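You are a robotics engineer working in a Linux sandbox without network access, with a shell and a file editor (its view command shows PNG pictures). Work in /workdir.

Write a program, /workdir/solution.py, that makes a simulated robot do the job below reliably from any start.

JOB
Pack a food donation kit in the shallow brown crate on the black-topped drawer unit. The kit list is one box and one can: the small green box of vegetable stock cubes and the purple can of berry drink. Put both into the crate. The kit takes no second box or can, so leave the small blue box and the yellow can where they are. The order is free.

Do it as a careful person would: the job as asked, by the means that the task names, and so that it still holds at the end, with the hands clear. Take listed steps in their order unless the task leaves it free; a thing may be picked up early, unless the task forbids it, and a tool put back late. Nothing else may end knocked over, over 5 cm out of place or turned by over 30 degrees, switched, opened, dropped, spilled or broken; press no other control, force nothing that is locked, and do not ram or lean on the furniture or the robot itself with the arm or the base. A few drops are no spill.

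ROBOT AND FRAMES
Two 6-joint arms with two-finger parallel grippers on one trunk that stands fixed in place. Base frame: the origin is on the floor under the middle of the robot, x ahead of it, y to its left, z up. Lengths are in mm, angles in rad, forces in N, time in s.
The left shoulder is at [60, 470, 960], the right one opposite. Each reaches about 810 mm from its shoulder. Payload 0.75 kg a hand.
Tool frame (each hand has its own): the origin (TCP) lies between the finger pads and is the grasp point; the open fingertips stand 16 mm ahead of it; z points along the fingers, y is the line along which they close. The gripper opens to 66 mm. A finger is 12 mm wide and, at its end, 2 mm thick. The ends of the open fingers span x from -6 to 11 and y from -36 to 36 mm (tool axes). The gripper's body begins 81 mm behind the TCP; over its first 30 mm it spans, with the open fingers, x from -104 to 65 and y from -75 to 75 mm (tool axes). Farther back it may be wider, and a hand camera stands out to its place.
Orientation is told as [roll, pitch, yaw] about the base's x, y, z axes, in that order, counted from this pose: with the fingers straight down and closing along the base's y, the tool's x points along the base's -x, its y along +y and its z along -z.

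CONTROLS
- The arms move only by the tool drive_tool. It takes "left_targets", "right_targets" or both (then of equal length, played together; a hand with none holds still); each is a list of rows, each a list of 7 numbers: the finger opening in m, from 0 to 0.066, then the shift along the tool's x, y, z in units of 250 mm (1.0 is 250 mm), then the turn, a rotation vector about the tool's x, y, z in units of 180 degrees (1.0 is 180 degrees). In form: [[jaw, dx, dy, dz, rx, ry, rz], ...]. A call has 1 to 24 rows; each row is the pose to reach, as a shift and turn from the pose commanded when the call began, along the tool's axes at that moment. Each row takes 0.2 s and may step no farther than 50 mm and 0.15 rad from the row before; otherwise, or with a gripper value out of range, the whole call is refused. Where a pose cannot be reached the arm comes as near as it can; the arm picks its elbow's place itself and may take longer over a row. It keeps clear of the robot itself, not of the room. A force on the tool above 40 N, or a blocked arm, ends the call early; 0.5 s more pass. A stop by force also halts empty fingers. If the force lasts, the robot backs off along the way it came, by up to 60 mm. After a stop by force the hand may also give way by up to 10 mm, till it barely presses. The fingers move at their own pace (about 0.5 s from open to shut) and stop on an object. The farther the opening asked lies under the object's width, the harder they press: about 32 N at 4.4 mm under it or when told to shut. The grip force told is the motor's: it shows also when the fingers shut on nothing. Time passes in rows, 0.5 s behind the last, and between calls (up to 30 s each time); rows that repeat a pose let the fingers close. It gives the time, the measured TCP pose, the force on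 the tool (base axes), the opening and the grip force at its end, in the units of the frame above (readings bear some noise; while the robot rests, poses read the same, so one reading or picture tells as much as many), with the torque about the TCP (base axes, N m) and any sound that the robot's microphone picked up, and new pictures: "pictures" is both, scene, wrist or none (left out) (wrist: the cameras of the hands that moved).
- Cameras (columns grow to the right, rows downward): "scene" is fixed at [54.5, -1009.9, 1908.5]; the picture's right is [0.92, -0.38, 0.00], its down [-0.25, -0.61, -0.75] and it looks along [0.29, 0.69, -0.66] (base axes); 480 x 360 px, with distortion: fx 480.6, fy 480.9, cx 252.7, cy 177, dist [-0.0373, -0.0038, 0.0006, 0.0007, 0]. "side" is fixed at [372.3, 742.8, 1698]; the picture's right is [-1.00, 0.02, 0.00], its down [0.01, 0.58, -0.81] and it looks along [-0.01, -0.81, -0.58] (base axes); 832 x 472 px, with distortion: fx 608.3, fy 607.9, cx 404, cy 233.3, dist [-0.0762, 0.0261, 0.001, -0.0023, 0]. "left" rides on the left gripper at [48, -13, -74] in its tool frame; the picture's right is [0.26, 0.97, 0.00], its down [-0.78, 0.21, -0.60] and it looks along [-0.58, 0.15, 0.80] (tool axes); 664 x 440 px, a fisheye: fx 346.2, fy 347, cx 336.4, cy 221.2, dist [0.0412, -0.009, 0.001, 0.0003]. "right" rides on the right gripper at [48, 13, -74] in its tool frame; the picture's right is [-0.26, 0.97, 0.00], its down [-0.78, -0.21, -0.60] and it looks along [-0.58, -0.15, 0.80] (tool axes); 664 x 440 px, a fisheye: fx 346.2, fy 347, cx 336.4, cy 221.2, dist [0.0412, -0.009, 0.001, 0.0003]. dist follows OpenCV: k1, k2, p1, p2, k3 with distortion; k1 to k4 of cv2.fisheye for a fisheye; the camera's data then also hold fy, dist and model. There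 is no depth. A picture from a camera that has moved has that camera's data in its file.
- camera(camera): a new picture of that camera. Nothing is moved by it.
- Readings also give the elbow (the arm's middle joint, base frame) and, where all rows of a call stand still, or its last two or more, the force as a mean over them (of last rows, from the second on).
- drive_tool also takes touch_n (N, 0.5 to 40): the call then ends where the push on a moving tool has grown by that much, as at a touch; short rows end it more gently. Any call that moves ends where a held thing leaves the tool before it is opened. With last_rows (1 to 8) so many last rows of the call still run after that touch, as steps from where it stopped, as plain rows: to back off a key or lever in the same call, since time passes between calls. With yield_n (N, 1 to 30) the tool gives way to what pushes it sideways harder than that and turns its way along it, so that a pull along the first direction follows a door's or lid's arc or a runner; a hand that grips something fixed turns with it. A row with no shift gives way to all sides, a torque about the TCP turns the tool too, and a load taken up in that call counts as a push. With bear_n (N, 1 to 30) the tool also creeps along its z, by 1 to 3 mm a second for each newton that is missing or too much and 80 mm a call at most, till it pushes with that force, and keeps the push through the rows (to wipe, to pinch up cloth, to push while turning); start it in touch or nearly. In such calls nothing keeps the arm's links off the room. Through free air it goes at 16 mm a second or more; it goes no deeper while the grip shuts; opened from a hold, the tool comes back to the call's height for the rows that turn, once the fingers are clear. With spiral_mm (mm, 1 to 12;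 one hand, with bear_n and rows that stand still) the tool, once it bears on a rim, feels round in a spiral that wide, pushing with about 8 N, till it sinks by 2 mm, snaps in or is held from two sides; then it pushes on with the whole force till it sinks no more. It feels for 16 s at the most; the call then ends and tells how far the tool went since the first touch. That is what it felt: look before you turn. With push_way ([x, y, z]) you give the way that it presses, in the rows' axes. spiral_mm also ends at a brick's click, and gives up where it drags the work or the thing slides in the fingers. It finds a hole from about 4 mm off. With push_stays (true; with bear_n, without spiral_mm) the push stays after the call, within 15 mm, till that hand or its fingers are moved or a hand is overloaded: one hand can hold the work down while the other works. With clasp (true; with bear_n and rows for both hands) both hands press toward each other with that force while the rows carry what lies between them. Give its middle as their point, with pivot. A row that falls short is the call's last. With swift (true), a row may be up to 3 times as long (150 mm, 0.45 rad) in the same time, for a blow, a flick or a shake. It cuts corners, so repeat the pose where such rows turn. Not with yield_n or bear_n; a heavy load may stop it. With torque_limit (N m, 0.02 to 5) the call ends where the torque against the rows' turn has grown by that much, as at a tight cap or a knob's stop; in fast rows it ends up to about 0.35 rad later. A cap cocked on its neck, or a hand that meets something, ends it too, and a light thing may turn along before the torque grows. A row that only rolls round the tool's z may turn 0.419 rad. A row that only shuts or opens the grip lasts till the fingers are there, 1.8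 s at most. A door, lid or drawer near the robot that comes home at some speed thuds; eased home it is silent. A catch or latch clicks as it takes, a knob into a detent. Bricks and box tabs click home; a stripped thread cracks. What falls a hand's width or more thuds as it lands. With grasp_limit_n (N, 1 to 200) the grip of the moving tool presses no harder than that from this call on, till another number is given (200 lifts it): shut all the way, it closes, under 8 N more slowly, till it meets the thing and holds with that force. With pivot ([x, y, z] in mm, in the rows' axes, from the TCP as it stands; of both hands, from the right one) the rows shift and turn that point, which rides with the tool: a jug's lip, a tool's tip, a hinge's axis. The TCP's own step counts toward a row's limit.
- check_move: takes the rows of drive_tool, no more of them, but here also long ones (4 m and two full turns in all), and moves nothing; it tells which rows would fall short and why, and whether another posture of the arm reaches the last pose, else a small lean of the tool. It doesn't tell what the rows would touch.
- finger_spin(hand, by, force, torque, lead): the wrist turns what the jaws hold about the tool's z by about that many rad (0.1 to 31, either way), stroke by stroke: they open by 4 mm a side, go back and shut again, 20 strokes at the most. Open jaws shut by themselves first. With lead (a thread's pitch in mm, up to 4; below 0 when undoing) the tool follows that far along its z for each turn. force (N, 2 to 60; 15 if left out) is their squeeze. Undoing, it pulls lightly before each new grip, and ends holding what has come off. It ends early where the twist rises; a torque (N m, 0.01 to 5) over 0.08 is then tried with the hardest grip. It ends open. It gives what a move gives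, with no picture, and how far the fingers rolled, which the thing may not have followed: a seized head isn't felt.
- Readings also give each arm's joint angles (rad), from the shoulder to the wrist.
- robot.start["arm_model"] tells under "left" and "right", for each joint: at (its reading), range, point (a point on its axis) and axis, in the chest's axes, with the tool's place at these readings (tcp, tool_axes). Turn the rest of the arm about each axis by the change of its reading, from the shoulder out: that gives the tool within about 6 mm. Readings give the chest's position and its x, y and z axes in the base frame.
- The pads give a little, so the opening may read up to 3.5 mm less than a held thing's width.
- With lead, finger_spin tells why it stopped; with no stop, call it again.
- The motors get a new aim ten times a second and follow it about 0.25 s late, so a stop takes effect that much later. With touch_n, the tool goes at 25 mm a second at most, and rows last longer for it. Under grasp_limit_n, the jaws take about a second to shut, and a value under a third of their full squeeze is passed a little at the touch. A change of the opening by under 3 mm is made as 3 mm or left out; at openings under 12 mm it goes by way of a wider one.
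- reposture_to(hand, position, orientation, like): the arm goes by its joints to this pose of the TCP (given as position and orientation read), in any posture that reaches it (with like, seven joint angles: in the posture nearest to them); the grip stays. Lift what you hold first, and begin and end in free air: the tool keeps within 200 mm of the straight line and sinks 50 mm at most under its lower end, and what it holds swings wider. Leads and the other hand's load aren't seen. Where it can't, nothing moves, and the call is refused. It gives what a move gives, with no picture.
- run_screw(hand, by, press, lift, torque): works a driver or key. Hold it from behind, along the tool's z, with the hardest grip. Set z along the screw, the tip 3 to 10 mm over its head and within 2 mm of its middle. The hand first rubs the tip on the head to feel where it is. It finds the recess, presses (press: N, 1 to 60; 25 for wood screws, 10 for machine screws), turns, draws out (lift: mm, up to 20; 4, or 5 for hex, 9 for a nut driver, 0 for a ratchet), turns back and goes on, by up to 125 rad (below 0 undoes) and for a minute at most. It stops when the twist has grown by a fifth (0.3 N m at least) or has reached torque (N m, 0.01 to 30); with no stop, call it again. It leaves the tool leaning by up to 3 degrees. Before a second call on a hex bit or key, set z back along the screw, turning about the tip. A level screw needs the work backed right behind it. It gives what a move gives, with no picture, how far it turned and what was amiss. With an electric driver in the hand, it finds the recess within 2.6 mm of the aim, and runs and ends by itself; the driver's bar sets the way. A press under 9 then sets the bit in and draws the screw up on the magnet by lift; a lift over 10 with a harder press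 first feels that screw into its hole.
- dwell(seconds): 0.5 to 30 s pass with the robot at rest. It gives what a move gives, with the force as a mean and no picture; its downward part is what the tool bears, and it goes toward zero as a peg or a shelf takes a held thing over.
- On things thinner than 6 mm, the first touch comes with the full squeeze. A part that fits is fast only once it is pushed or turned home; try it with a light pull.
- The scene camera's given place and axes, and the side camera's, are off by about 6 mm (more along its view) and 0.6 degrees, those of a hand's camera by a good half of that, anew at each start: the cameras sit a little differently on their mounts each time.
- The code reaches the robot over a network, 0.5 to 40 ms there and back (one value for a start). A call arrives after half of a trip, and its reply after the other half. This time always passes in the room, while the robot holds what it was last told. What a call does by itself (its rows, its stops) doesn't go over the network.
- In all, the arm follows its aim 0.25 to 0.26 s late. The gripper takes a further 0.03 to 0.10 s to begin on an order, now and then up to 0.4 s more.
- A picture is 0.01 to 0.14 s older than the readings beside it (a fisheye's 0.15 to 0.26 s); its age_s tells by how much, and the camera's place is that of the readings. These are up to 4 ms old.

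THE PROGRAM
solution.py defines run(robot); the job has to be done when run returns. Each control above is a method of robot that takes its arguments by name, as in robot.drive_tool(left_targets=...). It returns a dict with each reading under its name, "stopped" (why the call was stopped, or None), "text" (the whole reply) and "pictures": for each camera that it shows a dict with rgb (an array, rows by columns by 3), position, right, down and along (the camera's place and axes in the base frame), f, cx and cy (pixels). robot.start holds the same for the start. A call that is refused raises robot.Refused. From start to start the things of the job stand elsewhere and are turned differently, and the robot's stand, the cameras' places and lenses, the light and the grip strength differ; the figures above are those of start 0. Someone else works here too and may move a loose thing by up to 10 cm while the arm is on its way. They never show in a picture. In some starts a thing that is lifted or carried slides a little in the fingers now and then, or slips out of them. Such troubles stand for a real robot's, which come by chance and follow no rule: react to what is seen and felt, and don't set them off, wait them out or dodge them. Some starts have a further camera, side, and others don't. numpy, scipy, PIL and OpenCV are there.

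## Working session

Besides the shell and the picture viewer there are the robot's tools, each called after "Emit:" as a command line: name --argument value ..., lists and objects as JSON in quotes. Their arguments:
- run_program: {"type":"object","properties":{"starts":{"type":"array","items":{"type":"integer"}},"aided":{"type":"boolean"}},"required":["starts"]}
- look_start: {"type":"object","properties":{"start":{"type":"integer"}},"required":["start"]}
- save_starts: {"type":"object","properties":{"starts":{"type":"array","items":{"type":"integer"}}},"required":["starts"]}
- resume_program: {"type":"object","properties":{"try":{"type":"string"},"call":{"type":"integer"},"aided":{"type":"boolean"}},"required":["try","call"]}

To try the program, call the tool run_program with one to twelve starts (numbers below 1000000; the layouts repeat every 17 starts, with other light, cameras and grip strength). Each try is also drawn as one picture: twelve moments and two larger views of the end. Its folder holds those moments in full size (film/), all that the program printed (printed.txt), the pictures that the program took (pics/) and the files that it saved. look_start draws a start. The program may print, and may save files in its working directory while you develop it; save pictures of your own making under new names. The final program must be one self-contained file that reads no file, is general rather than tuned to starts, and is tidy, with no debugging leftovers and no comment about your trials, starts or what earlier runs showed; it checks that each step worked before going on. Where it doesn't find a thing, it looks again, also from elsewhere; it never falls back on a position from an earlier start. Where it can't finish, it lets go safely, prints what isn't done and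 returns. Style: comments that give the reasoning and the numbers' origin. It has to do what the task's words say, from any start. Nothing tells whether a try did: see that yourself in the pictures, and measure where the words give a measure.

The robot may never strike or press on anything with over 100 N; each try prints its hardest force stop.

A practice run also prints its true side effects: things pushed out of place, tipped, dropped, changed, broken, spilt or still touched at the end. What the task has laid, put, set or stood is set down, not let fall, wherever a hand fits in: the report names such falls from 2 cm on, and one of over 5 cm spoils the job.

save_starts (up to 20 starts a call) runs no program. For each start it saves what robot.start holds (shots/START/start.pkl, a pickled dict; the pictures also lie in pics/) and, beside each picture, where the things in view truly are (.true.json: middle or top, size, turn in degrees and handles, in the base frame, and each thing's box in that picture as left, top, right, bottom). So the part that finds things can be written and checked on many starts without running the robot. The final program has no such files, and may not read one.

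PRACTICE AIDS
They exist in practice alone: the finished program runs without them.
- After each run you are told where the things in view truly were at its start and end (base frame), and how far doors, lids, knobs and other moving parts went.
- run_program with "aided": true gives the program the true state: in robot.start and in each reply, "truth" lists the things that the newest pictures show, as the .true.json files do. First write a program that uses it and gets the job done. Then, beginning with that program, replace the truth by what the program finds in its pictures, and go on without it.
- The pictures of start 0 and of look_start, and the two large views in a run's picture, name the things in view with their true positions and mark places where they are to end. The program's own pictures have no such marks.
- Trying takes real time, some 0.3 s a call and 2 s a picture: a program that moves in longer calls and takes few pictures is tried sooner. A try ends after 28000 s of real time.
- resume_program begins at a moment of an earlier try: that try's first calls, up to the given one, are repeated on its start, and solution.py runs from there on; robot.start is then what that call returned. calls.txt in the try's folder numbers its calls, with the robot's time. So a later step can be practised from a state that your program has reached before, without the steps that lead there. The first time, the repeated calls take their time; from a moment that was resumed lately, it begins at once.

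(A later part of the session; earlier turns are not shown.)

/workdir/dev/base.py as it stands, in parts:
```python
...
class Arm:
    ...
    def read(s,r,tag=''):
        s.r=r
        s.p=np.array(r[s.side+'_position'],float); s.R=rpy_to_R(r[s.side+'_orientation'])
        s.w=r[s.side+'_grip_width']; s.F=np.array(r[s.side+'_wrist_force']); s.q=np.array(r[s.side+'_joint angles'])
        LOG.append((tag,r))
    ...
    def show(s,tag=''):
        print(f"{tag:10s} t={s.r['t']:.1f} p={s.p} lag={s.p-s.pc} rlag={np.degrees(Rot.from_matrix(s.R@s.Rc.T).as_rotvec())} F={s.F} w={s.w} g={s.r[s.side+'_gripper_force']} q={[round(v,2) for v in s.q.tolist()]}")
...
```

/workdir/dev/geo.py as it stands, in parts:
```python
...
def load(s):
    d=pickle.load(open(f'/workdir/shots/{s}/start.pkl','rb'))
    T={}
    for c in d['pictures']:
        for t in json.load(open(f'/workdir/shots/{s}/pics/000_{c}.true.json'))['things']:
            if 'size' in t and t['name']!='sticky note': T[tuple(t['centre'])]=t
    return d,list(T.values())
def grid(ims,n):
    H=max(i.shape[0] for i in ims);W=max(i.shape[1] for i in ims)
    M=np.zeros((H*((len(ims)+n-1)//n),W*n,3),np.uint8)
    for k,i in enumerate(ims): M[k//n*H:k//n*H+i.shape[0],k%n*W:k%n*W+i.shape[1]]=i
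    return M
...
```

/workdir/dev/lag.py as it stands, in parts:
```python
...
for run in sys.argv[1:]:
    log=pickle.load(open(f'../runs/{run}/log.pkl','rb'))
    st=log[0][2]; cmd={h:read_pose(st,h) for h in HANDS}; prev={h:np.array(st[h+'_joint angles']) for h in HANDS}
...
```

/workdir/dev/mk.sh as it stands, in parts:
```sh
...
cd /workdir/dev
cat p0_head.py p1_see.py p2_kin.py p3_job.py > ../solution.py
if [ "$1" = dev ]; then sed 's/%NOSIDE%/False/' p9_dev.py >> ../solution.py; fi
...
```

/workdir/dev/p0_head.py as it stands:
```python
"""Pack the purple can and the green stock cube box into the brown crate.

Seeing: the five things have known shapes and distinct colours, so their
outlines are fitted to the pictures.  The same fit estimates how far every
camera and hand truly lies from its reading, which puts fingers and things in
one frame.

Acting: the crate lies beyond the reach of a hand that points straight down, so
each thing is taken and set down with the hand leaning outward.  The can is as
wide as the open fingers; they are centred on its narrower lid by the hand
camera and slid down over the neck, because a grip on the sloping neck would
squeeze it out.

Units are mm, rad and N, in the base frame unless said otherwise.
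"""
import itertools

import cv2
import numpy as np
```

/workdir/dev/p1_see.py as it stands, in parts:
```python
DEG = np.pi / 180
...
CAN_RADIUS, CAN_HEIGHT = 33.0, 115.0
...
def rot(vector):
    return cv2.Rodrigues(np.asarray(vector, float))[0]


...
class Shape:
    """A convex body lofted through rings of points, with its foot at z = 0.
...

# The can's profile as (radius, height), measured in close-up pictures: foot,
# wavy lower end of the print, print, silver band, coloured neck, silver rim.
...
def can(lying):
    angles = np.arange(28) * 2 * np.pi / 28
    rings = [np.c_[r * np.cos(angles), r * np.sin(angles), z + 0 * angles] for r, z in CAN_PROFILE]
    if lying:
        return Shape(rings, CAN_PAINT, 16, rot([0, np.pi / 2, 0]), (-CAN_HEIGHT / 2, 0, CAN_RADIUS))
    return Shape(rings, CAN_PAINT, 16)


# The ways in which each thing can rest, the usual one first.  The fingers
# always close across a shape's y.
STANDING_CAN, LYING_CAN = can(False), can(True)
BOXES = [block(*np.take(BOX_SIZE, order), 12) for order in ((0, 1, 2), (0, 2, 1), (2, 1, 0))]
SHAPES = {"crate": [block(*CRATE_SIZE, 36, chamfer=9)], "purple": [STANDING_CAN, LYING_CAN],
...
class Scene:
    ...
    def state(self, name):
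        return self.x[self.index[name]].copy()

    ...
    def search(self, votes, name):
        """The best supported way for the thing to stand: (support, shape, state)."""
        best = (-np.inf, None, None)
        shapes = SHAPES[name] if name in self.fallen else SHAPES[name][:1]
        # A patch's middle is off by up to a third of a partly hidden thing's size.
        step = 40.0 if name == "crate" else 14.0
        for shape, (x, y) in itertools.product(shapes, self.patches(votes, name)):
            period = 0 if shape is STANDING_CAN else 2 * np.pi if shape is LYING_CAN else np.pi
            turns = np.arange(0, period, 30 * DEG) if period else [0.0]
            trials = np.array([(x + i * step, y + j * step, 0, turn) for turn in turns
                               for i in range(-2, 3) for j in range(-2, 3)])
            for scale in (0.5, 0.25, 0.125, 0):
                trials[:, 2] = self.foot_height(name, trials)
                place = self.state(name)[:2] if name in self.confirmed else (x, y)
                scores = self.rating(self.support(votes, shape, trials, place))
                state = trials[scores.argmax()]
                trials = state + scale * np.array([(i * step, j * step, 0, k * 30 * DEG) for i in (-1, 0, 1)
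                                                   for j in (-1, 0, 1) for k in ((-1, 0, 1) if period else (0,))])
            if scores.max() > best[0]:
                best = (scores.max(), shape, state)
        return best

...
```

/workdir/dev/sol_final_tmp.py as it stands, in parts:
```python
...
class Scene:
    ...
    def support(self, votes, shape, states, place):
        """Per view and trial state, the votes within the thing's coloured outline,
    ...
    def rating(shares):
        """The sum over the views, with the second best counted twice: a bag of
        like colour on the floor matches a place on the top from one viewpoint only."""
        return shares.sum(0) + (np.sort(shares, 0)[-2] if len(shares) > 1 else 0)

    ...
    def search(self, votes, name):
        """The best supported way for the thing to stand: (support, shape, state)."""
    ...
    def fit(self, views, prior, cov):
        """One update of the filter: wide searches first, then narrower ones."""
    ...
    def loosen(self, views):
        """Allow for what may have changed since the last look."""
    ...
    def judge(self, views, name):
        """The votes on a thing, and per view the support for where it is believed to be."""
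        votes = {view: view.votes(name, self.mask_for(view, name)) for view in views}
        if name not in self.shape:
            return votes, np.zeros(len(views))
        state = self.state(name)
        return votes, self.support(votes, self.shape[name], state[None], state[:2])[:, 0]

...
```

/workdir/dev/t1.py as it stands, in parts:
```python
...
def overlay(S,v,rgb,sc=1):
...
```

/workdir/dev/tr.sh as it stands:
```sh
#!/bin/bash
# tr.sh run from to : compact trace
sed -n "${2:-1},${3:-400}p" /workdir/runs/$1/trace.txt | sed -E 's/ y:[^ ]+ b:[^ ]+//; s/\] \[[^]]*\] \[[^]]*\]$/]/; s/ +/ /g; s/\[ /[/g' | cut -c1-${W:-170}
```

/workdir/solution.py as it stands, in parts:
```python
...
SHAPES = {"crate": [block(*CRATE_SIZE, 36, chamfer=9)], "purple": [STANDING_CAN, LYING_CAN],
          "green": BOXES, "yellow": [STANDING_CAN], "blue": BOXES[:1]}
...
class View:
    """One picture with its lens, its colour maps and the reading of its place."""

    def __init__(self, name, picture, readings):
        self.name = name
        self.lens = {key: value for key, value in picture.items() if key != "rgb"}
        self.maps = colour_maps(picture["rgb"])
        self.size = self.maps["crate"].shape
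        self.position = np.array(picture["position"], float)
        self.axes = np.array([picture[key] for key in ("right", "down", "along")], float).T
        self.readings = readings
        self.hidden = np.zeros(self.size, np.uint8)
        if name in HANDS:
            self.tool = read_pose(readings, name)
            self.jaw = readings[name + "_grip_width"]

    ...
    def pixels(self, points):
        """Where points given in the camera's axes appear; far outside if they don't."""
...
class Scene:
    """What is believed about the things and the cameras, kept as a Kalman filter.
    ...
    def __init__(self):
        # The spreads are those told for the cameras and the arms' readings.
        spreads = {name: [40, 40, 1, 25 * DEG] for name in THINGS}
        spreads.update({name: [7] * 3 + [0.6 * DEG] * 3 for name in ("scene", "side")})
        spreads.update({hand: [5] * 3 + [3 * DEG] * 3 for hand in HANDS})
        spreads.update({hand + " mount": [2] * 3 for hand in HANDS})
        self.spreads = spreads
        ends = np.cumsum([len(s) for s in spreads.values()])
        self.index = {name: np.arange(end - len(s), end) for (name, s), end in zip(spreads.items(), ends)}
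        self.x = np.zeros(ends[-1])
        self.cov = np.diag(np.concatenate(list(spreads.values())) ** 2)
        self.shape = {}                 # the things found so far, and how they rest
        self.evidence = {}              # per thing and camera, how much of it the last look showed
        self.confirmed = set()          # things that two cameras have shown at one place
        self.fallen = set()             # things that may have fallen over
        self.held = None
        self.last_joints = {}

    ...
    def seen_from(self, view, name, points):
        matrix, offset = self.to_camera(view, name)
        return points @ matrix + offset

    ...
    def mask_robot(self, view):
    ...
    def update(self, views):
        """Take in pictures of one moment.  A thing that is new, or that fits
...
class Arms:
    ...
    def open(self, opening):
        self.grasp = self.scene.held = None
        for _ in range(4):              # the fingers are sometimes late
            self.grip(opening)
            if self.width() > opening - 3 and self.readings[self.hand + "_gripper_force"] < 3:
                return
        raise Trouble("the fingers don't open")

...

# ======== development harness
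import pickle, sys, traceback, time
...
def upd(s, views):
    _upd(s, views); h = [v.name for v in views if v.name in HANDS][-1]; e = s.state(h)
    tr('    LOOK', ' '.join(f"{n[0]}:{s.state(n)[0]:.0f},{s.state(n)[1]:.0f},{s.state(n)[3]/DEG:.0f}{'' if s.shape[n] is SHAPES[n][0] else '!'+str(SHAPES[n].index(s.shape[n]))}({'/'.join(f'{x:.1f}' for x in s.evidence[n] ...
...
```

View /workdir/runs/009_start9/film.png

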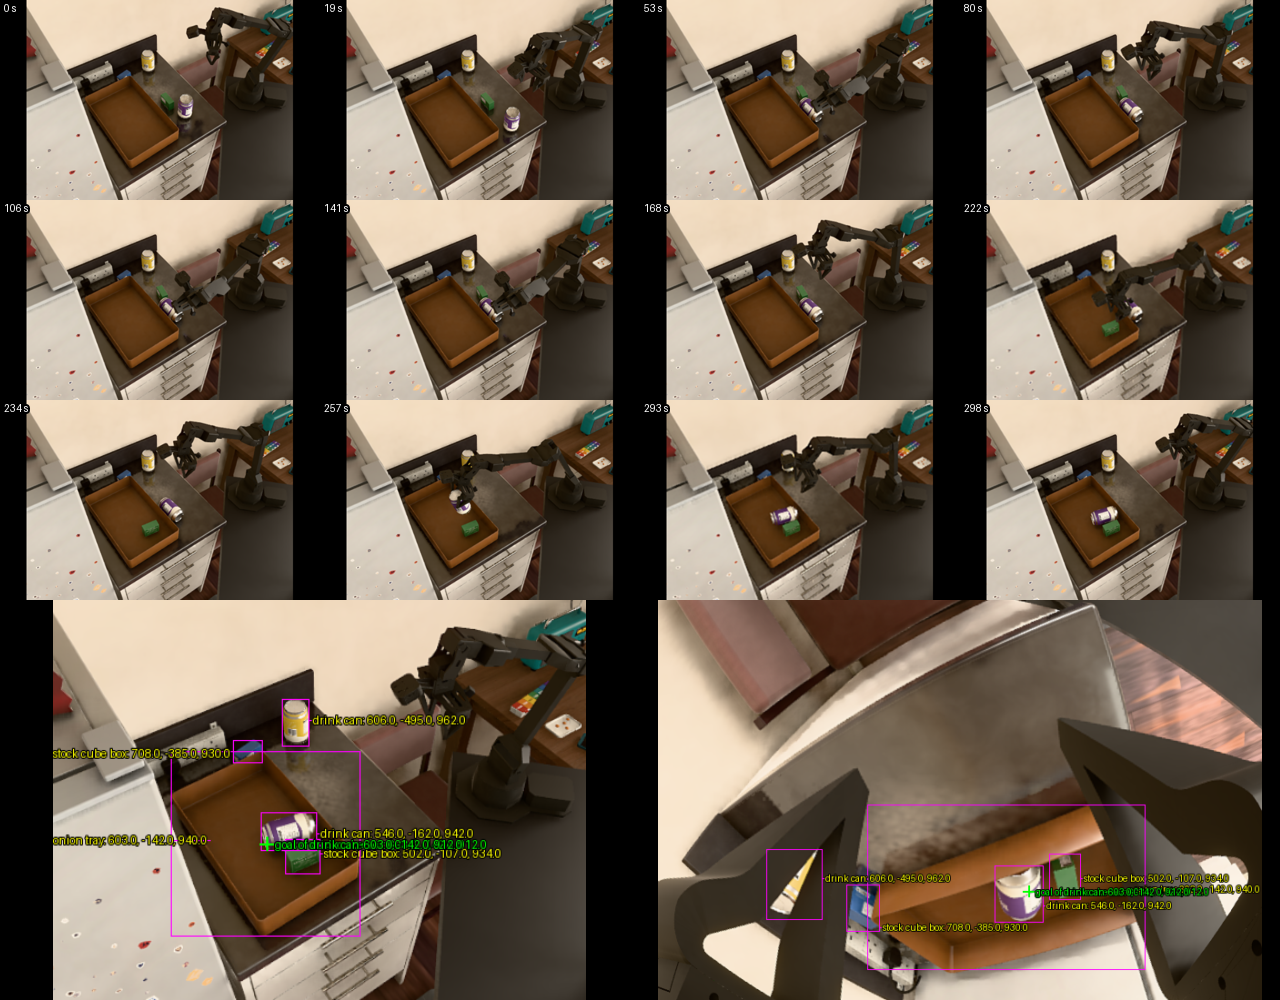

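```bash
cd /workdir && n=$(wc -l < runs/009_start9/trace.txt); dev/tr.sh 009_start9 $((n-62)) $n; ls runs/009_start9/pics | sed -n 18,34p | tr '\n' ' '; cat dev/t1.py | head -60
```

```text
167 t=209.8 bring/carry n=22 -> [510.4 -106.1 1050.7] 39 25.6 e=[-0. -0.3 5.8] F=[4.7 3.3 6.8] w=28.1 g=10.0 
 LOOK c:609,-140,47(0.4/1.1/0.3) p:454,-236,139!1(0.0/0.3/0.2) g:511,-106,39(2.7/0.6/0.5) [-5.5 -5. -1.9]
 SPOT green [510.4 -105.8 945. ] [39. 15.]
172 t=213.0 set_down n= 6 -> [511.1 -105.8 986.6] 39 15.1 e=[0.7 -0. 1.6] F=[7.5 6.9 4.7] w=28.1 g=10.2 
173 t=214.9 set_down n= 7 -> [511. -105.6 959. ] 39 15.4 e=[0.6 0.3 4. ] F=[5.5 2.6 5.8] w=28.1 g=9.7 
174 t=215.8 set_down n= 2 -> [512.3 -104.8 957.9] 39 15.8 e=[1.9 1.1 7.8] F=[8.7 5.7 8.8] w=28.4 g=10.1 
175 t=216.7 set_down n= 2 -> [512.9 -104.4 956.3] 39 16.2 e=[2.5 1.5 11.2] F=[11.5 9.2 15.9] w=28.1 g=10.4 
176 t=217.8 set_down n= 3 -> [513.1 -104. 957.9] 39 15.9 e=[0.2 0.4 1.6] F=[-19.4 -17.3 -5.7] w=28.1 g=10.1 
177 t=220.0 set_down/open/grip n= 3 -> [513. -103.4 957.7] 39 16.0 e=[0.1 1. 1.4] F=[2.7 2.8 2. ] w=56.2 g=0.1 
178 t=220.9 set_down/withdraw n= 2 -> [512.7 -104. 965. ] 39 15.6 e=[-0.3 -0.6 -2.7] F=[-16.6 -14. -6.7] w=56.2 g=0.1 
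179 t=222.4 set_down/withdraw n= 5 -> [495.6 -118. 1025. ] 39 13.9 e=[1.7 0.9 -19. ] F=[-0.7 -1.5 -10.4] w=56.2 g=0.1 
180 t=224.0 find/travel n= 5 -> [443.9 -159.8 1126.7] 39 13.5 e=[3.6 3. -15.3] F=[-2.1 -1.5 -9.2] w=56.2 g=0.1 
 LOOK c:610,-139,47(1.0/1.2/0.4) p:455,-237,139!1(0.2/0.3/0.3) g:510,-104,38(0.4/0.8/0.3) [-5.2 -4.9 -4. ]
185 t=228.8 finish/draw_back/travel n=14 -> [251. -316.3 1160.5] 39 0.4 e=[4.4 2.8 0.4] F=[9.7 5.8 8.7] w=56.2 g=0.0 
 LOOK c:610,-140,47(0.9/1.2/0.4) p:455,-237,139!1(1.1/0.2/0.3) g:510,-103,38(0.3/0.8/0.3) [0.8 -4. -4.7]
190 t=232.8 find/travel n=10 -> [402.1 -268. 1156.4] 31 5.2 e=[-1.7 -0.8 0.8] F=[-13.3 -8. -14.2] w=56.2 g=0.0 
 LOOK c:610,-140,47(0.9/1.2/0.4) p:455,-237,141!1(1.0/0.2/0.4) g:510,-103,38(0.0/0.8/0.3) [-1.9 -4.7 -1.5]
 GRASP purple 485 [455.3 -236.8 940.2] [-39.4 15. ] 66.0
195 t=236.5 take/open/grip n= 3 -> [406.2 -267.3 1153.8] 31 5.6 e=[-0.6 -0.8 1.1] F=[-0.1 0.8 3.1] w=65.9 g=0.0 
196 t=240.8 take/travel n=19 -> [426.5 -214.4 1076.4] -39 14.7 e=[-0.8 -0.7 1. ] F=[-14.6 -13.3 -10.9] w=65.9 g=0.1 
 LOOK c:609,-140,47(0.4/1.2) p:455,-236,140!1(0.7/0.3) g:511,-102,38(0.2/0.8) [-3.5 3.1 -2. ]
200 t=243.4 take n= 4 -> [442. -220.3 997.8] -39 14.7 e=[0. 4. -8.8] F=[14.5 14.5 2.8] w=65.9 g=0.2 
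201 t=244.1 take/settle n= 1 -> [441.2 -224.4 1007.4] -40 15.2 e=[0.1 4.4 -9.2] F=[14.7 13.4 3.7] w=65.9 g=0.1 
 LOOK c:609,-140,47(0.2/1.2) p:454,-236,141!1(0.6/0.1) g:511,-102,39(0.1/0.8) [-2.5 2.5 -0. ]
205 t=247.8 take n= 9 -> [454.9 -237.2 956.7] -39 15.1 e=[1.2 3.2 7.2] F=[3.4 3.6 7. ] w=65.9 g=0.1 
206 t=248.6 take/settle n= 1 -> [454.9 -239.1 940.3] -40 15.1 e=[2. 0.5 7.3] F=[-0.3 -1.3 4.1] w=65.9 g=0.1 
207 t=249.9 take/grip n= 3 -> [454.6 -239.2 937.9] -40 15.2 e=[1.7 0.4 4.9] F=[1.3 0.7 5.2] w=63.4 g=22.8 
208 t=251.9 bring/carry n= 7 -> [454. -237.9 1018.3] -40 14.4 e=[-0.6 1.2 -19.5] F=[-1.6 -0.8 -12.9] w=63.0 g=22.4 
209 t=256.0 bring/carry n=18 -> [575.9 -149.6 1053.8] 32 26.4 e=[-1.2 1.3 -0.2] F=[-4.3 -1.3 -0.2] w=62.3 g=20.2 
 LOOK c:611,-139,47(0.2/1.1/0.3) p:576,-149,32!1(0.2/-0.2/-0.2) g:512,-101,39(0.0/0.8/0.3) [-4.4 -2.3 -0.8]
 SPOT purple [577.1 -151. 944. ] [31.7 15. ]
214 t=259.3 set_down n= 7 -> [578.1 -150.5 994.1] 32 21.1 e=[1. 0.5 10. ] F=[-2. -2.7 7.3] w=62.3 g=20.9 
215 t=261.1 set_down n= 6 -> [581.6 -147.3 991.2] 32 19.6 e=[4.6 3.7 36.9] F=[-16.4 -10.9 10.4] w=62.3 g=20.3 
216 t=262.5 bring/carry n= 4 -> [583.9 -145.9 990.2] 32 21.5 e=[2.3 1.4 -10.9] F=[26.4 16.1 8.5] w=61.9 g=19.8 
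217 t=263.4 bring/carry n= 2 -> [595.6 -152.1 998.6] 31 25.1 e=[1. 4.2 -29. ] F=[27.5 17.4 2.8] w=61.9 g=19.7 
 LOOK c:611,-139,47(0.1/1.0/0.2) p:596,-152,31!1(0.2/-0.4/-0.1) g:512,-101,39(0.1/0.8/0.3) [-7.7 -7.2 -0.3]
 SPOT purple [594.5 -156.4 947.8] [30.4 20. ]
222 t=266.2 set_down n= 4 -> [596.1 -156.4 993.8] 30 22.8 e=[1.6 0. 6. ] F=[9.8 5.5 9.2] w=61.9 g=18.4 
223 t=267.9 set_down n= 6 -> [600.4 -154.1 993. ] 30 24.2 e=[6.1 2.5 34.7] F=[-3.4 -3.6 13.9] w=61.6 g=19.1 
224 t=269.4 bring/carry n= 4 -> [600.6 -153.9 994.6] 30 24.1 e=[0.1 0.2 -8.3] F=[-4.1 -3.4 -2.7] w=61.6 g=18.8 
225 t=270.3 bring/carry n= 2 -> [582.5 -148.5 991.2] 32 20.1 e=[3.3 1.1 -22.5] F=[24.3 16.6 1.5] w=61.6 g=18.2 
 LOOK c:611,-139,47(0.1/1.0/0.2) p:582,-149,32!1(0.3/-0.4/-0.1) g:513,-102,38(0.2/0.8/0.1) [-7.1 -7.3 -1. ]
 SPOT purple [579. -149.7 944. ] [31.7 15. ]
230 t=272.8 set_down n= 3 -> [581.6 -149. 991.4] 31 20.0 e=[2.7 0.8 7.3] F=[-10.1 -6.5 -0.6] w=61.6 g=19.0 
231 t=274.5 set_down n= 6 -> [584.9 -147.3 989.6] 32 19.4 e=[6.1 2.5 35.1] F=[-13.1 -9.3 10.8] w=61.6 g=19.1 
232 t=275.9 bring/carry n= 4 -> [587.2 -145.9 988.7] 32 21.2 e=[2.2 1.3 -10.7] F=[20.4 14.3 6.1] w=61.6 g=19.0 
233 t=276.6 bring/carry n= 1 -> [582.3 -149.6 991.2] 32 19.5 e=[3.1 -0.1 -32.5] F=[0.5 -0.1 -12. ] w=61.6 g=18.9 
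 LOOK c:611,-139,47(0.1/1.0/0.2) p:582,-150,32!1(0.5/-0.4/-0.1) g:512,-102,38(0.2/0.8/0.2) [-6.7 -7.7 -1.2]
 SPOT purple [579. -149.6 944. ] [31.7 15. ]
238 t=279.4 set_down n= 4 -> [581.7 -149.1 986.8] 32 19.7 e=[2.8 0.6 2.8] F=[17.6 11.1 9.9] w=61.6 g=18.7 
239 t=281.1 set_down n= 6 -> [579.1 -149.9 958.6] 31 15.5 e=[0.2 -0.2 4.6] F=[-19.1 -13.4 -3.7] w=61.6 g=18.7 
240 t=282.0 set_down n= 2 -> [580.6 -149. 956.5] 32 15.9 e=[1.7 0.7 7.4] F=[7. 3.9 8. ] w=61.6 g=19.1 
241 t=283.0 set_down n= 2 -> [580. -149.3 949.5] 32 15.6 e=[1.1 0.4 5.5] F=[1.7 0.2 4.3] w=61.6 g=19.1 
242 t=283.9 set_down n= 2 -> [580.3 -148.7 944.7] 32 15.7 e=[1.4 1. 5.6] F=[5.7 4.6 5.5] w=61.6 g=19.4 
243 t=284.9 set_down n= 2 -> [580.5 -148.8 939.7] 32 15.7 e=[1.6 0.9 5.6] F=[5. 3.6 6.2] w=61.6 g=18.6 
244 t=285.8 set_down n= 2 -> [579.8 -149. 937.9] 32 15.3 e=[-0.7 -0.2 -1.7] F=[-24.7 -17. -7.7] w=61.6 g=18.4 
245 t=287.5 set_down/open/grip n= 3 -> [579.7 -148.7 937.9] 32 15.4 e=[-0.8 0.1 -1.7] F=[-4.9 -2.9 -2.1] w=65.9 g=0.1 
246 t=288.8 set_down/withdraw n= 4 -> [580. -148.4 953.8] 32 15.9 e=[0.1 0.2 -23.9] F=[-2.3 -1.7 -8.7] w=65.9 g=0.0 
247 t=290.3 set_down/withdraw n= 5 -> [564. -158.7 1026.2] 31 18.7 e=[4.5 2.4 -18.4] F=[13.3 8.2 -1.7] w=65.9 g=0.0 
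248 t=292.1 find/travel n= 6 -> [493.1 -203.7 1124.6] 32 19.2 e=[6.5 2.9 -8.6] F=[17.5 11.5 9.3] w=65.9 g=0.1 
 LOOK c:607,-140,47(0.8/1.1/0.3) p:547,-161,31!1(0.3/0.4/0.5) g:508,-104,39(0.5/0.8/0.3) [-7.1 -3.9 -1.6]
253 t=297.4 finish/draw_back/travel n=15 -> [268.3 -341.1 1160. ] 32 0.5 e=[4.9 1.7 -0.1] F=[9.9 4.9 8.2] w=65.9 g=0.0 
 LOOK c:607,-141,47(0.9/1.1/0.3) p:549,-159,30!1(0.2/0.4/0.6) g:507,-105,39(0.3/0.8/0.3) [-1.6 -3.2 -0.1]
011_scene.png 015_right.json 015_right.png 016_scene.json 016_scene.png 023_right.json 023_right.png 024_scene.json 024_scene.png 025_side.json 025_side.png 030_right.json 030_right.png 031_scene.json 031_scene.png 035_right.json 035_right.png import sys,time
from geo import load,named,grid,np,cv2
exec(open('p0_head.py').read()+open('p1_see.py').read()+open('p2_kin.py').read())
def overlay(S,v,rgb,sc=1):
    im=cv2.resize(rgb[:,:,::-1].copy(),None,fx=sc,fy=sc,interpolation=cv2.INTER_CUBIC)
    for c in cv2.findContours(v.hidden,cv2.RETR_LIST,cv2.CHAIN_APPROX_NONE)[0]: cv2.polylines(im,[(c*sc).astype(np.int32)],True,(255,128,0),1)
    for n in list(S.shape)+([-1,1] if v.name in HANDS else []):
        m,o=S.to_camera(v,n)
        P=v.pixels((S.shape[n].outline(-o@m.T)[0] if n in S.shape else PAD_EDGE)@m+o)
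        for q in P:
            if np.abs(q).max()<2000: cv2.circle(im,tuple((((q+.5)*sc-.5)*16).astype(int)),16,(0,0,255) if n!='crate' else (0,255,255),-1,cv2.LINE_AA,4)
    return im
def errs(S,N):
    out=[]
    for n in THINGS:
        if n not in S.shape: out.append(f'{n[0]}:--------'); continue
        s=S.state(n); t=N[n]; e=s[:2]-t['centre'][:2]
        out.append(f"{n[0]}:{e[0]:4.0f}{e[1]:4.0f}"+('' if n in('purple','yellow') else f"{wrap(s[3]/DEG-t['yaw'],180):4.0f}d")+('' if S.shape[n] is SHAPES[n][0] else '!!')+f"({sum(S.evidence[n].values()):.1f})")
    return ' '.join(out)
if __name__=='__main__':
    ims=[]; cams=sys.argv[1].split(',')
    for s in eval(sys.argv[2]):
        d,T=load(s); N=named(T,d); t0=time.time(); h='left' if s%17==7 else 'right'
        V=[View(c,d['pictures'][c],d) for c in [h if c=='hand' else c for c in cams]]
        S=Scene(); S.update(V)
        e=S.state(h)
        print(f'{s:2d}',errs(S,N),e[:3].round(0),(e[3:]/DEG),S.state(h+' mount'),f'{time.time()-t0:.1f}s')
        ims+=[overlay(S,v,d['pictures'][v.name]['rgb']) for v in V]
    cv2.imwrite('t.png',grid(ims[:9],3))
```

```bash
cd /workdir/dev && cat > rp2.py <<'E'
"""looks(run): replay a run with its own solution.py and return per look (state before, views' raw data, call no)."""
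import pickle,os,copy,io,contextlib,numpy as np
def looks(run):
    d=f'/workdir/runs/{run}'; cache=d+'/looks.pkl'
    log=pickle.load(open(d+'/log.pkl','rb'))
    if not os.path.exists(cache):
        src=open(d+'/solution.py').read(); noside='NOSIDE = True' in src
        G={}; exec(src.split('# ======== development harness')[0],G)
        class Fake:
            class Refused(Exception): pass
            def __init__(s):
                s.start=dict(log[0][2]); s.n=0
                if noside: s.start['pictures']={k:v for k,v in s.start['pictures'].items() if k!='side'}
            def __getattr__(s,name):
                def call(**kw):
                    s.n+=1; assert log[s.n][0]==name,(s.n,name); return log[s.n][2]
                return call
        F=Fake(); out=[]; upd=G['Scene'].update
        def snap(S): return dict(x=S.x.copy(),cov=S.cov.copy(),shape={n:G['SHAPES'][n].index(s) for n,s in S.shape.items()},confirmed=set(S.confirmed),fallen=set(S.fallen),held=S.held,last_joints=dict(S.last_joints))
        def u(S,views):
            b=snap(S); upd(S,views); out.append(dict(before=b,after=snap(S),names=[v.name for v in views],n=F.n))
        G['Scene'].update=u
        with contextlib.redirect_stdout(io.StringIO()):
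            try: G['run'](F)
            except (AssertionError,IndexError) as e: print('replay ended',e)
        pickle.dump(out,open(cache,'wb'))
    out=pickle.load(open(cache,'rb'))
    for L in out:
        k=len(L['names']); n=L['n']
        if n==0: L['readings']=log[0][2]; L['pics']=[log[0][2]['pictures'][c] for c in L['names']]
        else: L['readings']=log[n-k][2]; L['pics']=[log[n-k+1+i][2]['pictures'][c] for i,c in enumerate(L['names'])]
    return out
def restore(M,st):
    S=M.Scene(); n=len(st['x']); S.x[:n]=st['x']; S.cov[:n,:n]=st['cov']; S.shape={k:M.SHAPES[k][i] for k,i in st['shape'].items()}
    S.confirmed=set(st['confirmed']); S.fallen=set(st['fallen']); S.held=st['held']; S.last_joints=dict(st['last_joints']); return S
def views(M,L): return [M.View(c,p,L['readings']) for c,p in zip(L['names'],L['pics'])]
E
cat > show.py <<'E'
import sys,t1 as M,rp2,cv2,numpy as np
from geo import grid
# show.py run call:cam[:redo] ...
Ls=rp2.looks(sys.argv[1]); print([L['n'] for L in Ls]); ims=[]
for a in sys.argv[2:]:
    n,cam,*redo=a.split(':'); L=min(Ls,key=lambda L:abs(L['n']-int(n))); V=rp2.views(M,L)
    S=rp2.restore(M,L['before' if redo else 'after'])
    if redo and redo[0]=='r': S.update(V)
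    i=[v.name[:2] if v.name not in M.HANDS else 'h' for v in V].index(cam); S.mask_robot(V[i])
    im=M.overlay(S,V[i],L['pics'][i]['rgb'],1 if cam=='h' else 3)
    if cam!='h':
        c=(V[i].pixels(S.seen_from(V[i],'purple' if 'purple' in S.shape else 'crate',np.zeros(3)))*3).astype(int); x,y=max(c[0]-332,0),max(c[1]-240,0); im=im[y:y+440,x:x+664]
    o=np.zeros((440,664,3),np.uint8); o[:im.shape[0],:im.shape[1]]=im; cv2.putText(o,a,(5,20),0,.7,(0,255,0),2); ims.append(o)
cv2.imwrite('t.png',grid(ims,2))
E
time python show.py 009_start9 46:h 51:h:b 194:h 204:h 213:h 213:sc
```

```text
[0, 5, 10, 15, 23, 28, 33, 46, 51, 59, 64, 72, 77, 85, 90, 98, 103, 111, 116, 124, 129, 137, 142, 150, 156, 161, 171, 184, 189, 194, 199, 204, 213, 221, 229, 237, 252, 257]
real	0m27.612s
user	0m27.724s
sys	0m0.236s
```

View /workdir/dev/t.png

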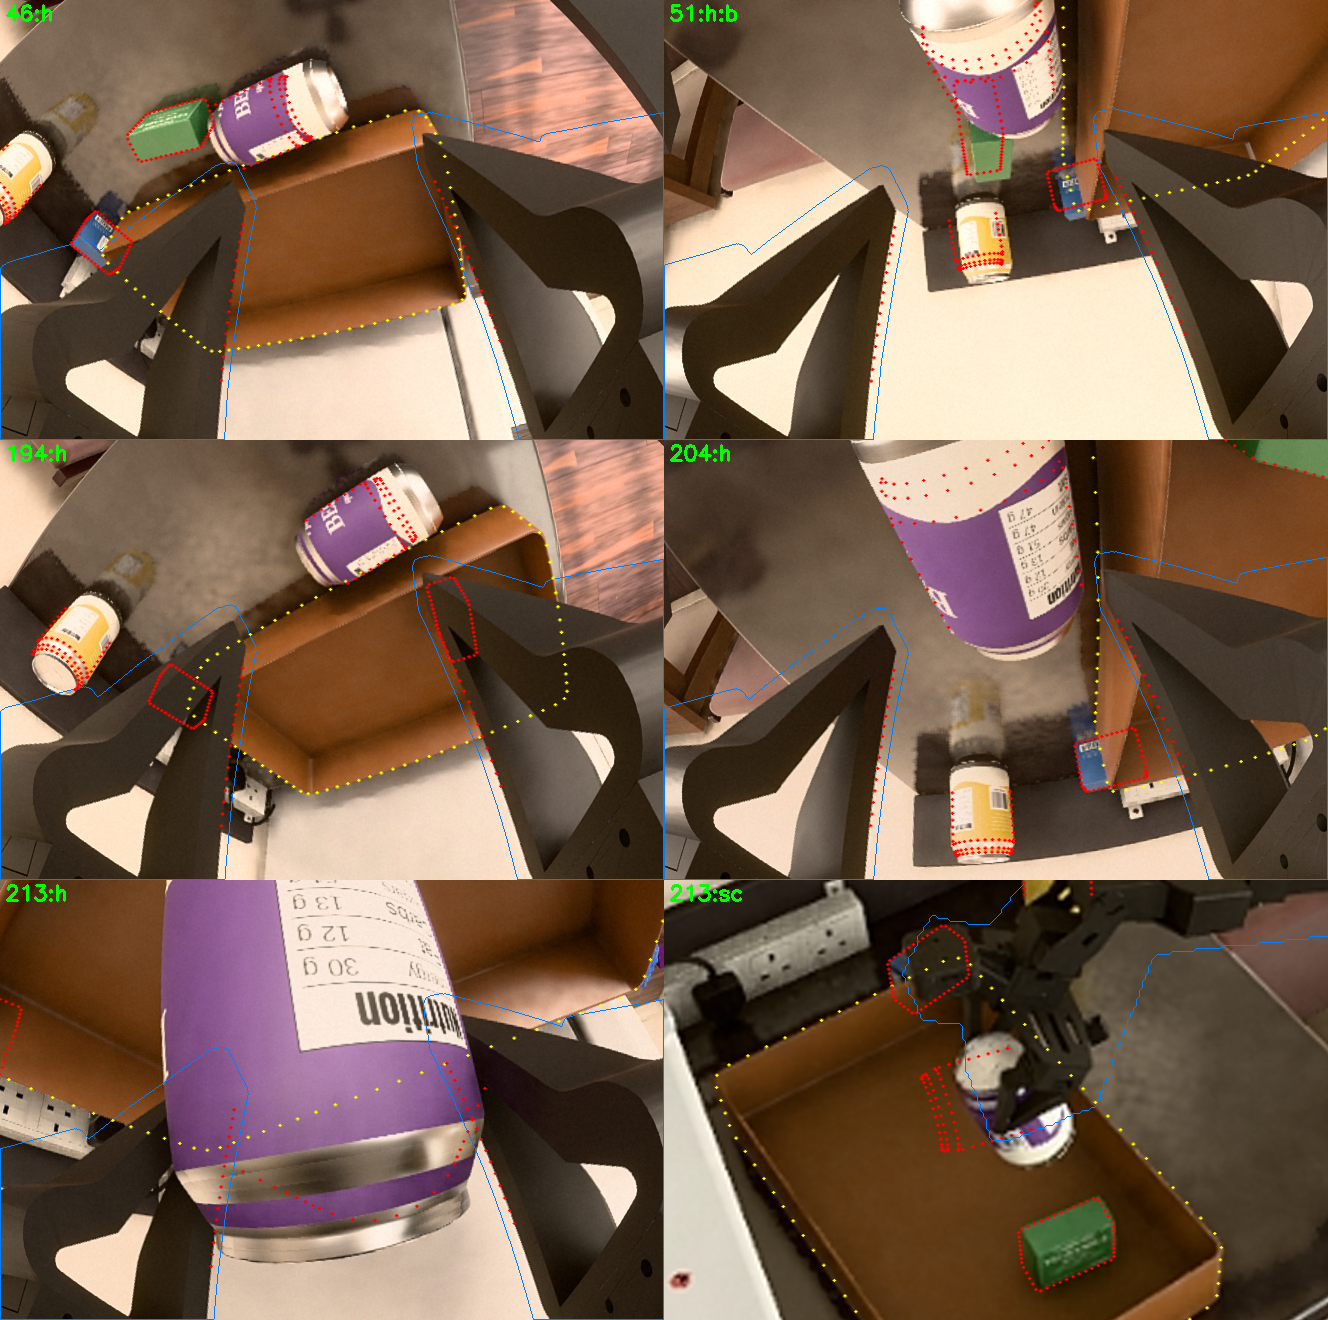

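```bash
cd /workdir/dev && python - <<'E'
s=open('p1_see.py').read()
a=s.index("# The can's profile as"); b=s.index("# The ways in which each thing can rest")
s=s[:a]+'''def lathed(profile, paint, turn=np.eye(3), shift=(0, 0, 0)):
    angles = np.arange(28) * 2 * np.pi / 28
    rings = [np.c_[r * np.cos(angles), r * np.sin(angles), z + 0 * angles] for r, z in profile]
    return Shape(rings, paint, 16, turn, shift)


# The can's profile as (radius, height), measured in close-up pictures: foot,
# wavy lower end of the print, print, silver band, coloured neck, silver rim.
STANDING_CAN = lathed([(27, 0), (33, 8), (33, 34), (33, 97), (31, 105), (29, 109), (27.3, 115)],
                      [0, 0, -1, 1, 0, 1, 0, 0])
# A lying can's ends are easily mistaken for each other, so it is known by its
# print alone, whose middle lies within 5 mm of the can's.
LYING_CAN = lathed([(27, -60), (33, -49), (33, -36), (33, 36), (33, 49), (27, 60)], [0, 0, 0, 1, 0, 0, 0],
                   rot([0, np.pi / 2, 0]), (0, 0, CAN_RADIUS))

'''+s[b:]
s=s.replace("STANDING_CAN, LYING_CAN = can(False), can(True)\n","")
s=s.replace('''            period = 0 if shape is STANDING_CAN else 2 * np.pi if shape is LYING_CAN else np.pi
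            turns = np.arange(0, period, 30 * DEG) if period else [0.0]
''','''            round_ = shape is STANDING_CAN
            turns = [0.0] if round_ else np.arange(6) * 30 * DEG
''').replace("((-1, 0, 1) if period else (0,))","((0,) if round_ else (-1, 0, 1))")
open('p1_see.py','w').write(s)
E
cat > ev.py <<'E'
import sys,t1 as M,rp2,numpy as np,time
# ev.py run [from to] : chain the looks with the current code, all shapes allowed if ALL
def line(S,names=('crate','purple','green')):
    return ' '.join(f"{n[0]}:{S.state(n)[0]:.0f},{S.state(n)[1]:.0f},{S.state(n)[3]/M.DEG%180:.0f}{'!'+str(M.SHAPES[n].index(S.shape[n])) if S.shape[n] is not M.SHAPES[n][0] else ''}({'/'.join(f'{x:.1f}' for x in S.evidence[n].values())})" if n in S.shape else n[0]+':-' for n in names)
if __name__=='__main__':
    Ls=rp2.looks(sys.argv[1]); a,b=map(int,sys.argv[2:4]); S=None
    for L in Ls:
        if not a<=L['n']<=b: continue
        if S is None or L['before']['held'] or S.held: S=rp2.restore(M,L['before'])
        S.update(rp2.views(M,L)); print(L['n'],line(S))
E
python ev.py 009_start9 46 204; python ev.py 008_start7 27 42
```

```text
46 c:609,-143,47(0.9/1.3/0.4) p:440,-227,143!1(0.8/0.2/0.3) g:497,-316,126(1.0/0.4/0.4)
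51 c:608,-143,47(0.3/1.3) p:441,-226,141!1(0.3/0.1) g:497,-315,125(0.3/0.4)
59 c:609,-143,47(1.0/1.3/0.4) p:440,-226,141!1(0.9/0.2/0.3) g:497,-315,126(0.9/0.4/0.4)
64 c:608,-143,47(0.3/1.3) p:441,-225,141!1(0.3/0.1) g:497,-315,126(0.3/0.4)
72 c:609,-142,47(1.0/1.3/0.4) p:440,-226,141!1(0.9/0.2/0.3) g:498,-315,126(1.0/0.4/0.4)
77 c:608,-143,47(0.3/1.3) p:441,-225,141!1(0.3/0.1) g:497,-315,125(0.3/0.4)
85 c:609,-142,47(1.0/1.3/0.4) p:440,-226,141!1(0.9/0.2/0.3) g:498,-315,126(1.0/0.4/0.4)
90 c:608,-142,47(0.3/1.3) p:441,-225,141!1(0.3/0.1) g:498,-314,125(0.3/0.4)
98 c:609,-142,47(1.0/1.3/0.4) p:441,-225,141!1(0.9/0.2/0.3) g:498,-314,126(0.9/0.4/0.4)
103 c:609,-142,47(0.3/1.3) p:441,-225,141!1(0.3/0.1) g:498,-314,126(0.3/0.4)
111 c:609,-141,47(1.0/1.3/0.4) p:441,-225,141!1(0.9/0.2/0.3) g:498,-314,126(0.9/0.4/0.4)
116 c:609,-142,47(0.3/1.3) p:442,-224,141!1(0.3/0.1) g:498,-314,125(0.3/0.4)
124 c:609,-141,47(1.0/1.3/0.4) p:441,-225,141!1(0.9/0.2/0.3) g:499,-314,126(0.9/0.4/0.4)
129 c:609,-141,47(0.3/1.3) p:442,-224,141!1(0.3/0.1) g:499,-314,126(0.3/0.4)
137 c:610,-141,47(1.0/1.3/0.4) p:441,-225,141!1(0.9/0.2/0.3) g:499,-314,126(0.9/0.4/0.4)
142 c:609,-141,47(0.3/1.3) p:442,-224,141!1(0.3/0.1) g:499,-313,126(0.3/0.4)
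150 c:610,-140,47(0.9/1.3/0.4) p:442,-225,140!1(0.9/0.2/0.3) g:499,-313,126(0.9/0.4/0.4)
156 c:610,-140,47(0.7/1.3) p:442,-224,139!1(0.5/0.2) g:498,-313,125(0.6/0.4)
161 c:609,-140,47(0.3/1.3) p:442,-224,139!1(0.4/0.2) g:499,-314,125(0.6/0.4)
171 c:609,-140,47(0.4/1.1/0.3) p:453,-235,138!1(0.0/0.3/0.2) g:511,-106,39(2.6/0.6/0.5)
184 c:610,-139,47(1.0/1.2/0.4) p:442,-225,139!1(0.1/0.2/0.3) g:509,-104,38(0.4/0.8/0.3)
189 c:610,-140,47(0.9/1.2/0.4) p:441,-224,141!1(0.9/0.2/0.3) g:509,-103,38(0.3/0.8/0.3)
194 c:610,-140,47(0.9/1.2/0.4) p:442,-224,142!1(0.9/0.2/0.3) g:510,-103,38(0.0/0.8/0.3)
199 c:609,-140,47(0.4/1.2) p:442,-224,140!1(0.7/0.2) g:511,-101,38(0.2/0.7)
204 c:609,-140,47(0.2/1.2) p:447,-266,57!1(0.6/0.1) g:511,-101,39(0.1/0.7)
27 c:445,405,86(0.8/1.1/1.0) p:466,124,46!1(0.4/0.0/0.0) g:387,181,149(0.8/1.1/1.1)
32 c:445,405,86(0.4/1.0/0.9) p:459,117,47!1(0.7/0.1/0.1) g:386,181,150(0.2/1.1/1.1)
38 c:443,405,86(0.0/0.8) p:459,117,49!1(0.0/0.1) g:383,185,154(-0.1/1.1)
42 c:443,404,86(0.0/0.8) p:463,121,52!1(0.2/0.1) g:384,184,157(0.4/1.1)
```

```bash
cd /workdir/dev && cat > show.py <<'E'
import sys,t1 as M,rp2,cv2,numpy as np
from geo import grid
from ev import line
# show.py run:from:call:cam ...   (from = call at which the chain starts; 'a' = logged state)
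ims=[]
for a in sys.argv[1:]:
    run,fr,n,cam=a.split(':'); Ls=rp2.looks(run); L=min(Ls,key=lambda L:abs(L['n']-int(n))); V=rp2.views(M,L)
    if fr=='a': S=rp2.restore(M,L['after'])
    elif fr=='b': S=rp2.restore(M,L['before'])
    else:
        ch=[K for K in Ls if int(fr)<=K['n']<=L['n']]; S=rp2.restore(M,ch[0]['before'])
        for K in ch: S.update(rp2.views(M,K))
        print(line(S))
    i=[v.name[:2] if v.name not in M.HANDS else 'h' for v in V].index(cam); S.mask_robot(V[i])
    im=M.overlay(S,V[i],L['pics'][i]['rgb'],1 if cam=='h' else 3)
    if cam!='h':
        c=(V[i].pixels(S.seen_from(V[i],'purple' if 'purple' in S.shape else 'crate',np.zeros(3)))*3).astype(int); x,y=max(c[0]-332,0),max(c[1]-240,0); im=im[y:y+440,x:x+664]
    o=np.zeros((440,664,3),np.uint8); o[:im.shape[0],:im.shape[1]]=im; cv2.putText(o,a,(5,20),0,.7,(0,255,0),2); ims.append(o)
cv2.imwrite('t.png',grid(ims,2))
E
python show.py 009_start9:189:204:h 008_start7:27:32:h 008_start7:27:38:h 008_start7:27:42:h
```

```text
c:609,-140,47(0.2/1.2) p:447,-266,56!1(0.6/0.1) g:511,-101,39(0.1/0.7)
c:445,405,86(0.4/1.0/0.9) p:459,117,47!1(0.7/0.1/0.1) g:386,181,150(0.2/1.1/1.1)
c:443,405,86(0.0/0.8) p:459,117,49!1(0.0/0.1) g:383,185,154(-0.1/1.1)
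c:443,404,86(0.0/0.8) p:463,121,52!1(0.2/0.1) g:384,184,157(0.4/1.1)
```

View /workdir/dev/t.png

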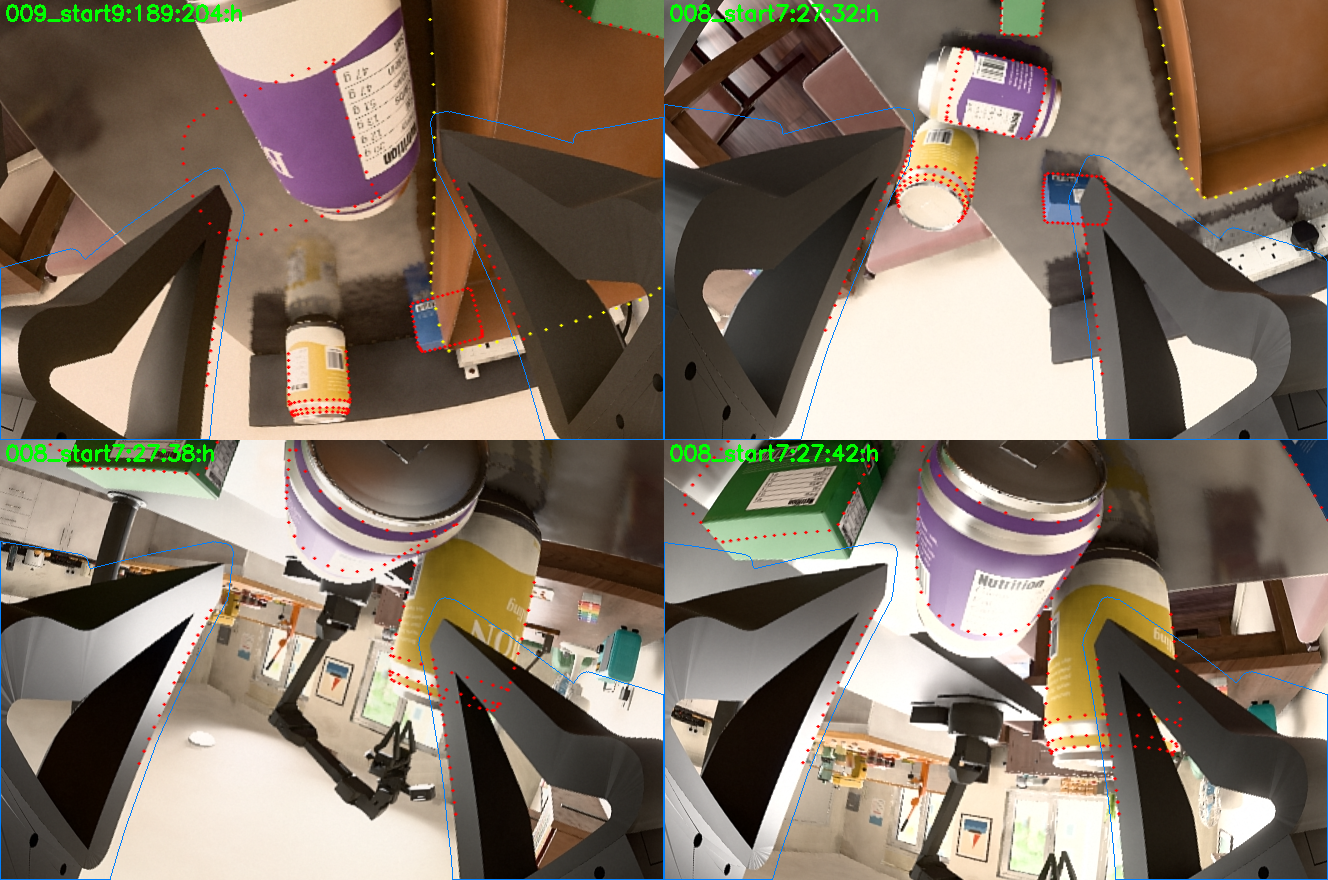

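```bash
cd /workdir/dev && cat > dbg.py <<'E'
import sys,t1 as M,rp2,numpy as np
from ev import line
Ls=[L for L in rp2.looks('009_start9') if 189<=L['n']<=204]
S=rp2.restore(M,Ls[0]['before'])
for L in Ls[:-1]: S.update(rp2.views(M,L))
V=rp2.views(M,Ls[-1]); print(S.state('purple'))
S.loosen(V); prior,cov=S.x.copy(),S.cov.copy(); S.fit(V,prior,cov); print(S.state('purple'))
votes,sh=S.judge(V,'purple'); print(sh,S.rating(sh)); sc,shape,st=S.search(votes,'purple'); print(sc,st,M.SHAPES['purple'].index(shape), S.support(votes,shape,st[None],S.state('purple')[:2]))
print(S.support(votes,shape,st[None],st[:2]))
E
python dbg.py
```

```text
[ 442.3 -224.1  905.2    2.4]
[ 442.  -224.6  905.3    2.4]
[0.5 0. ] 0.5996069809710745
0.914471069829349 [ 452.1 -258.4  905.     1.3] 1 [[0.5]
 [0.2]]
[[0.6]
 [0.2]]
```

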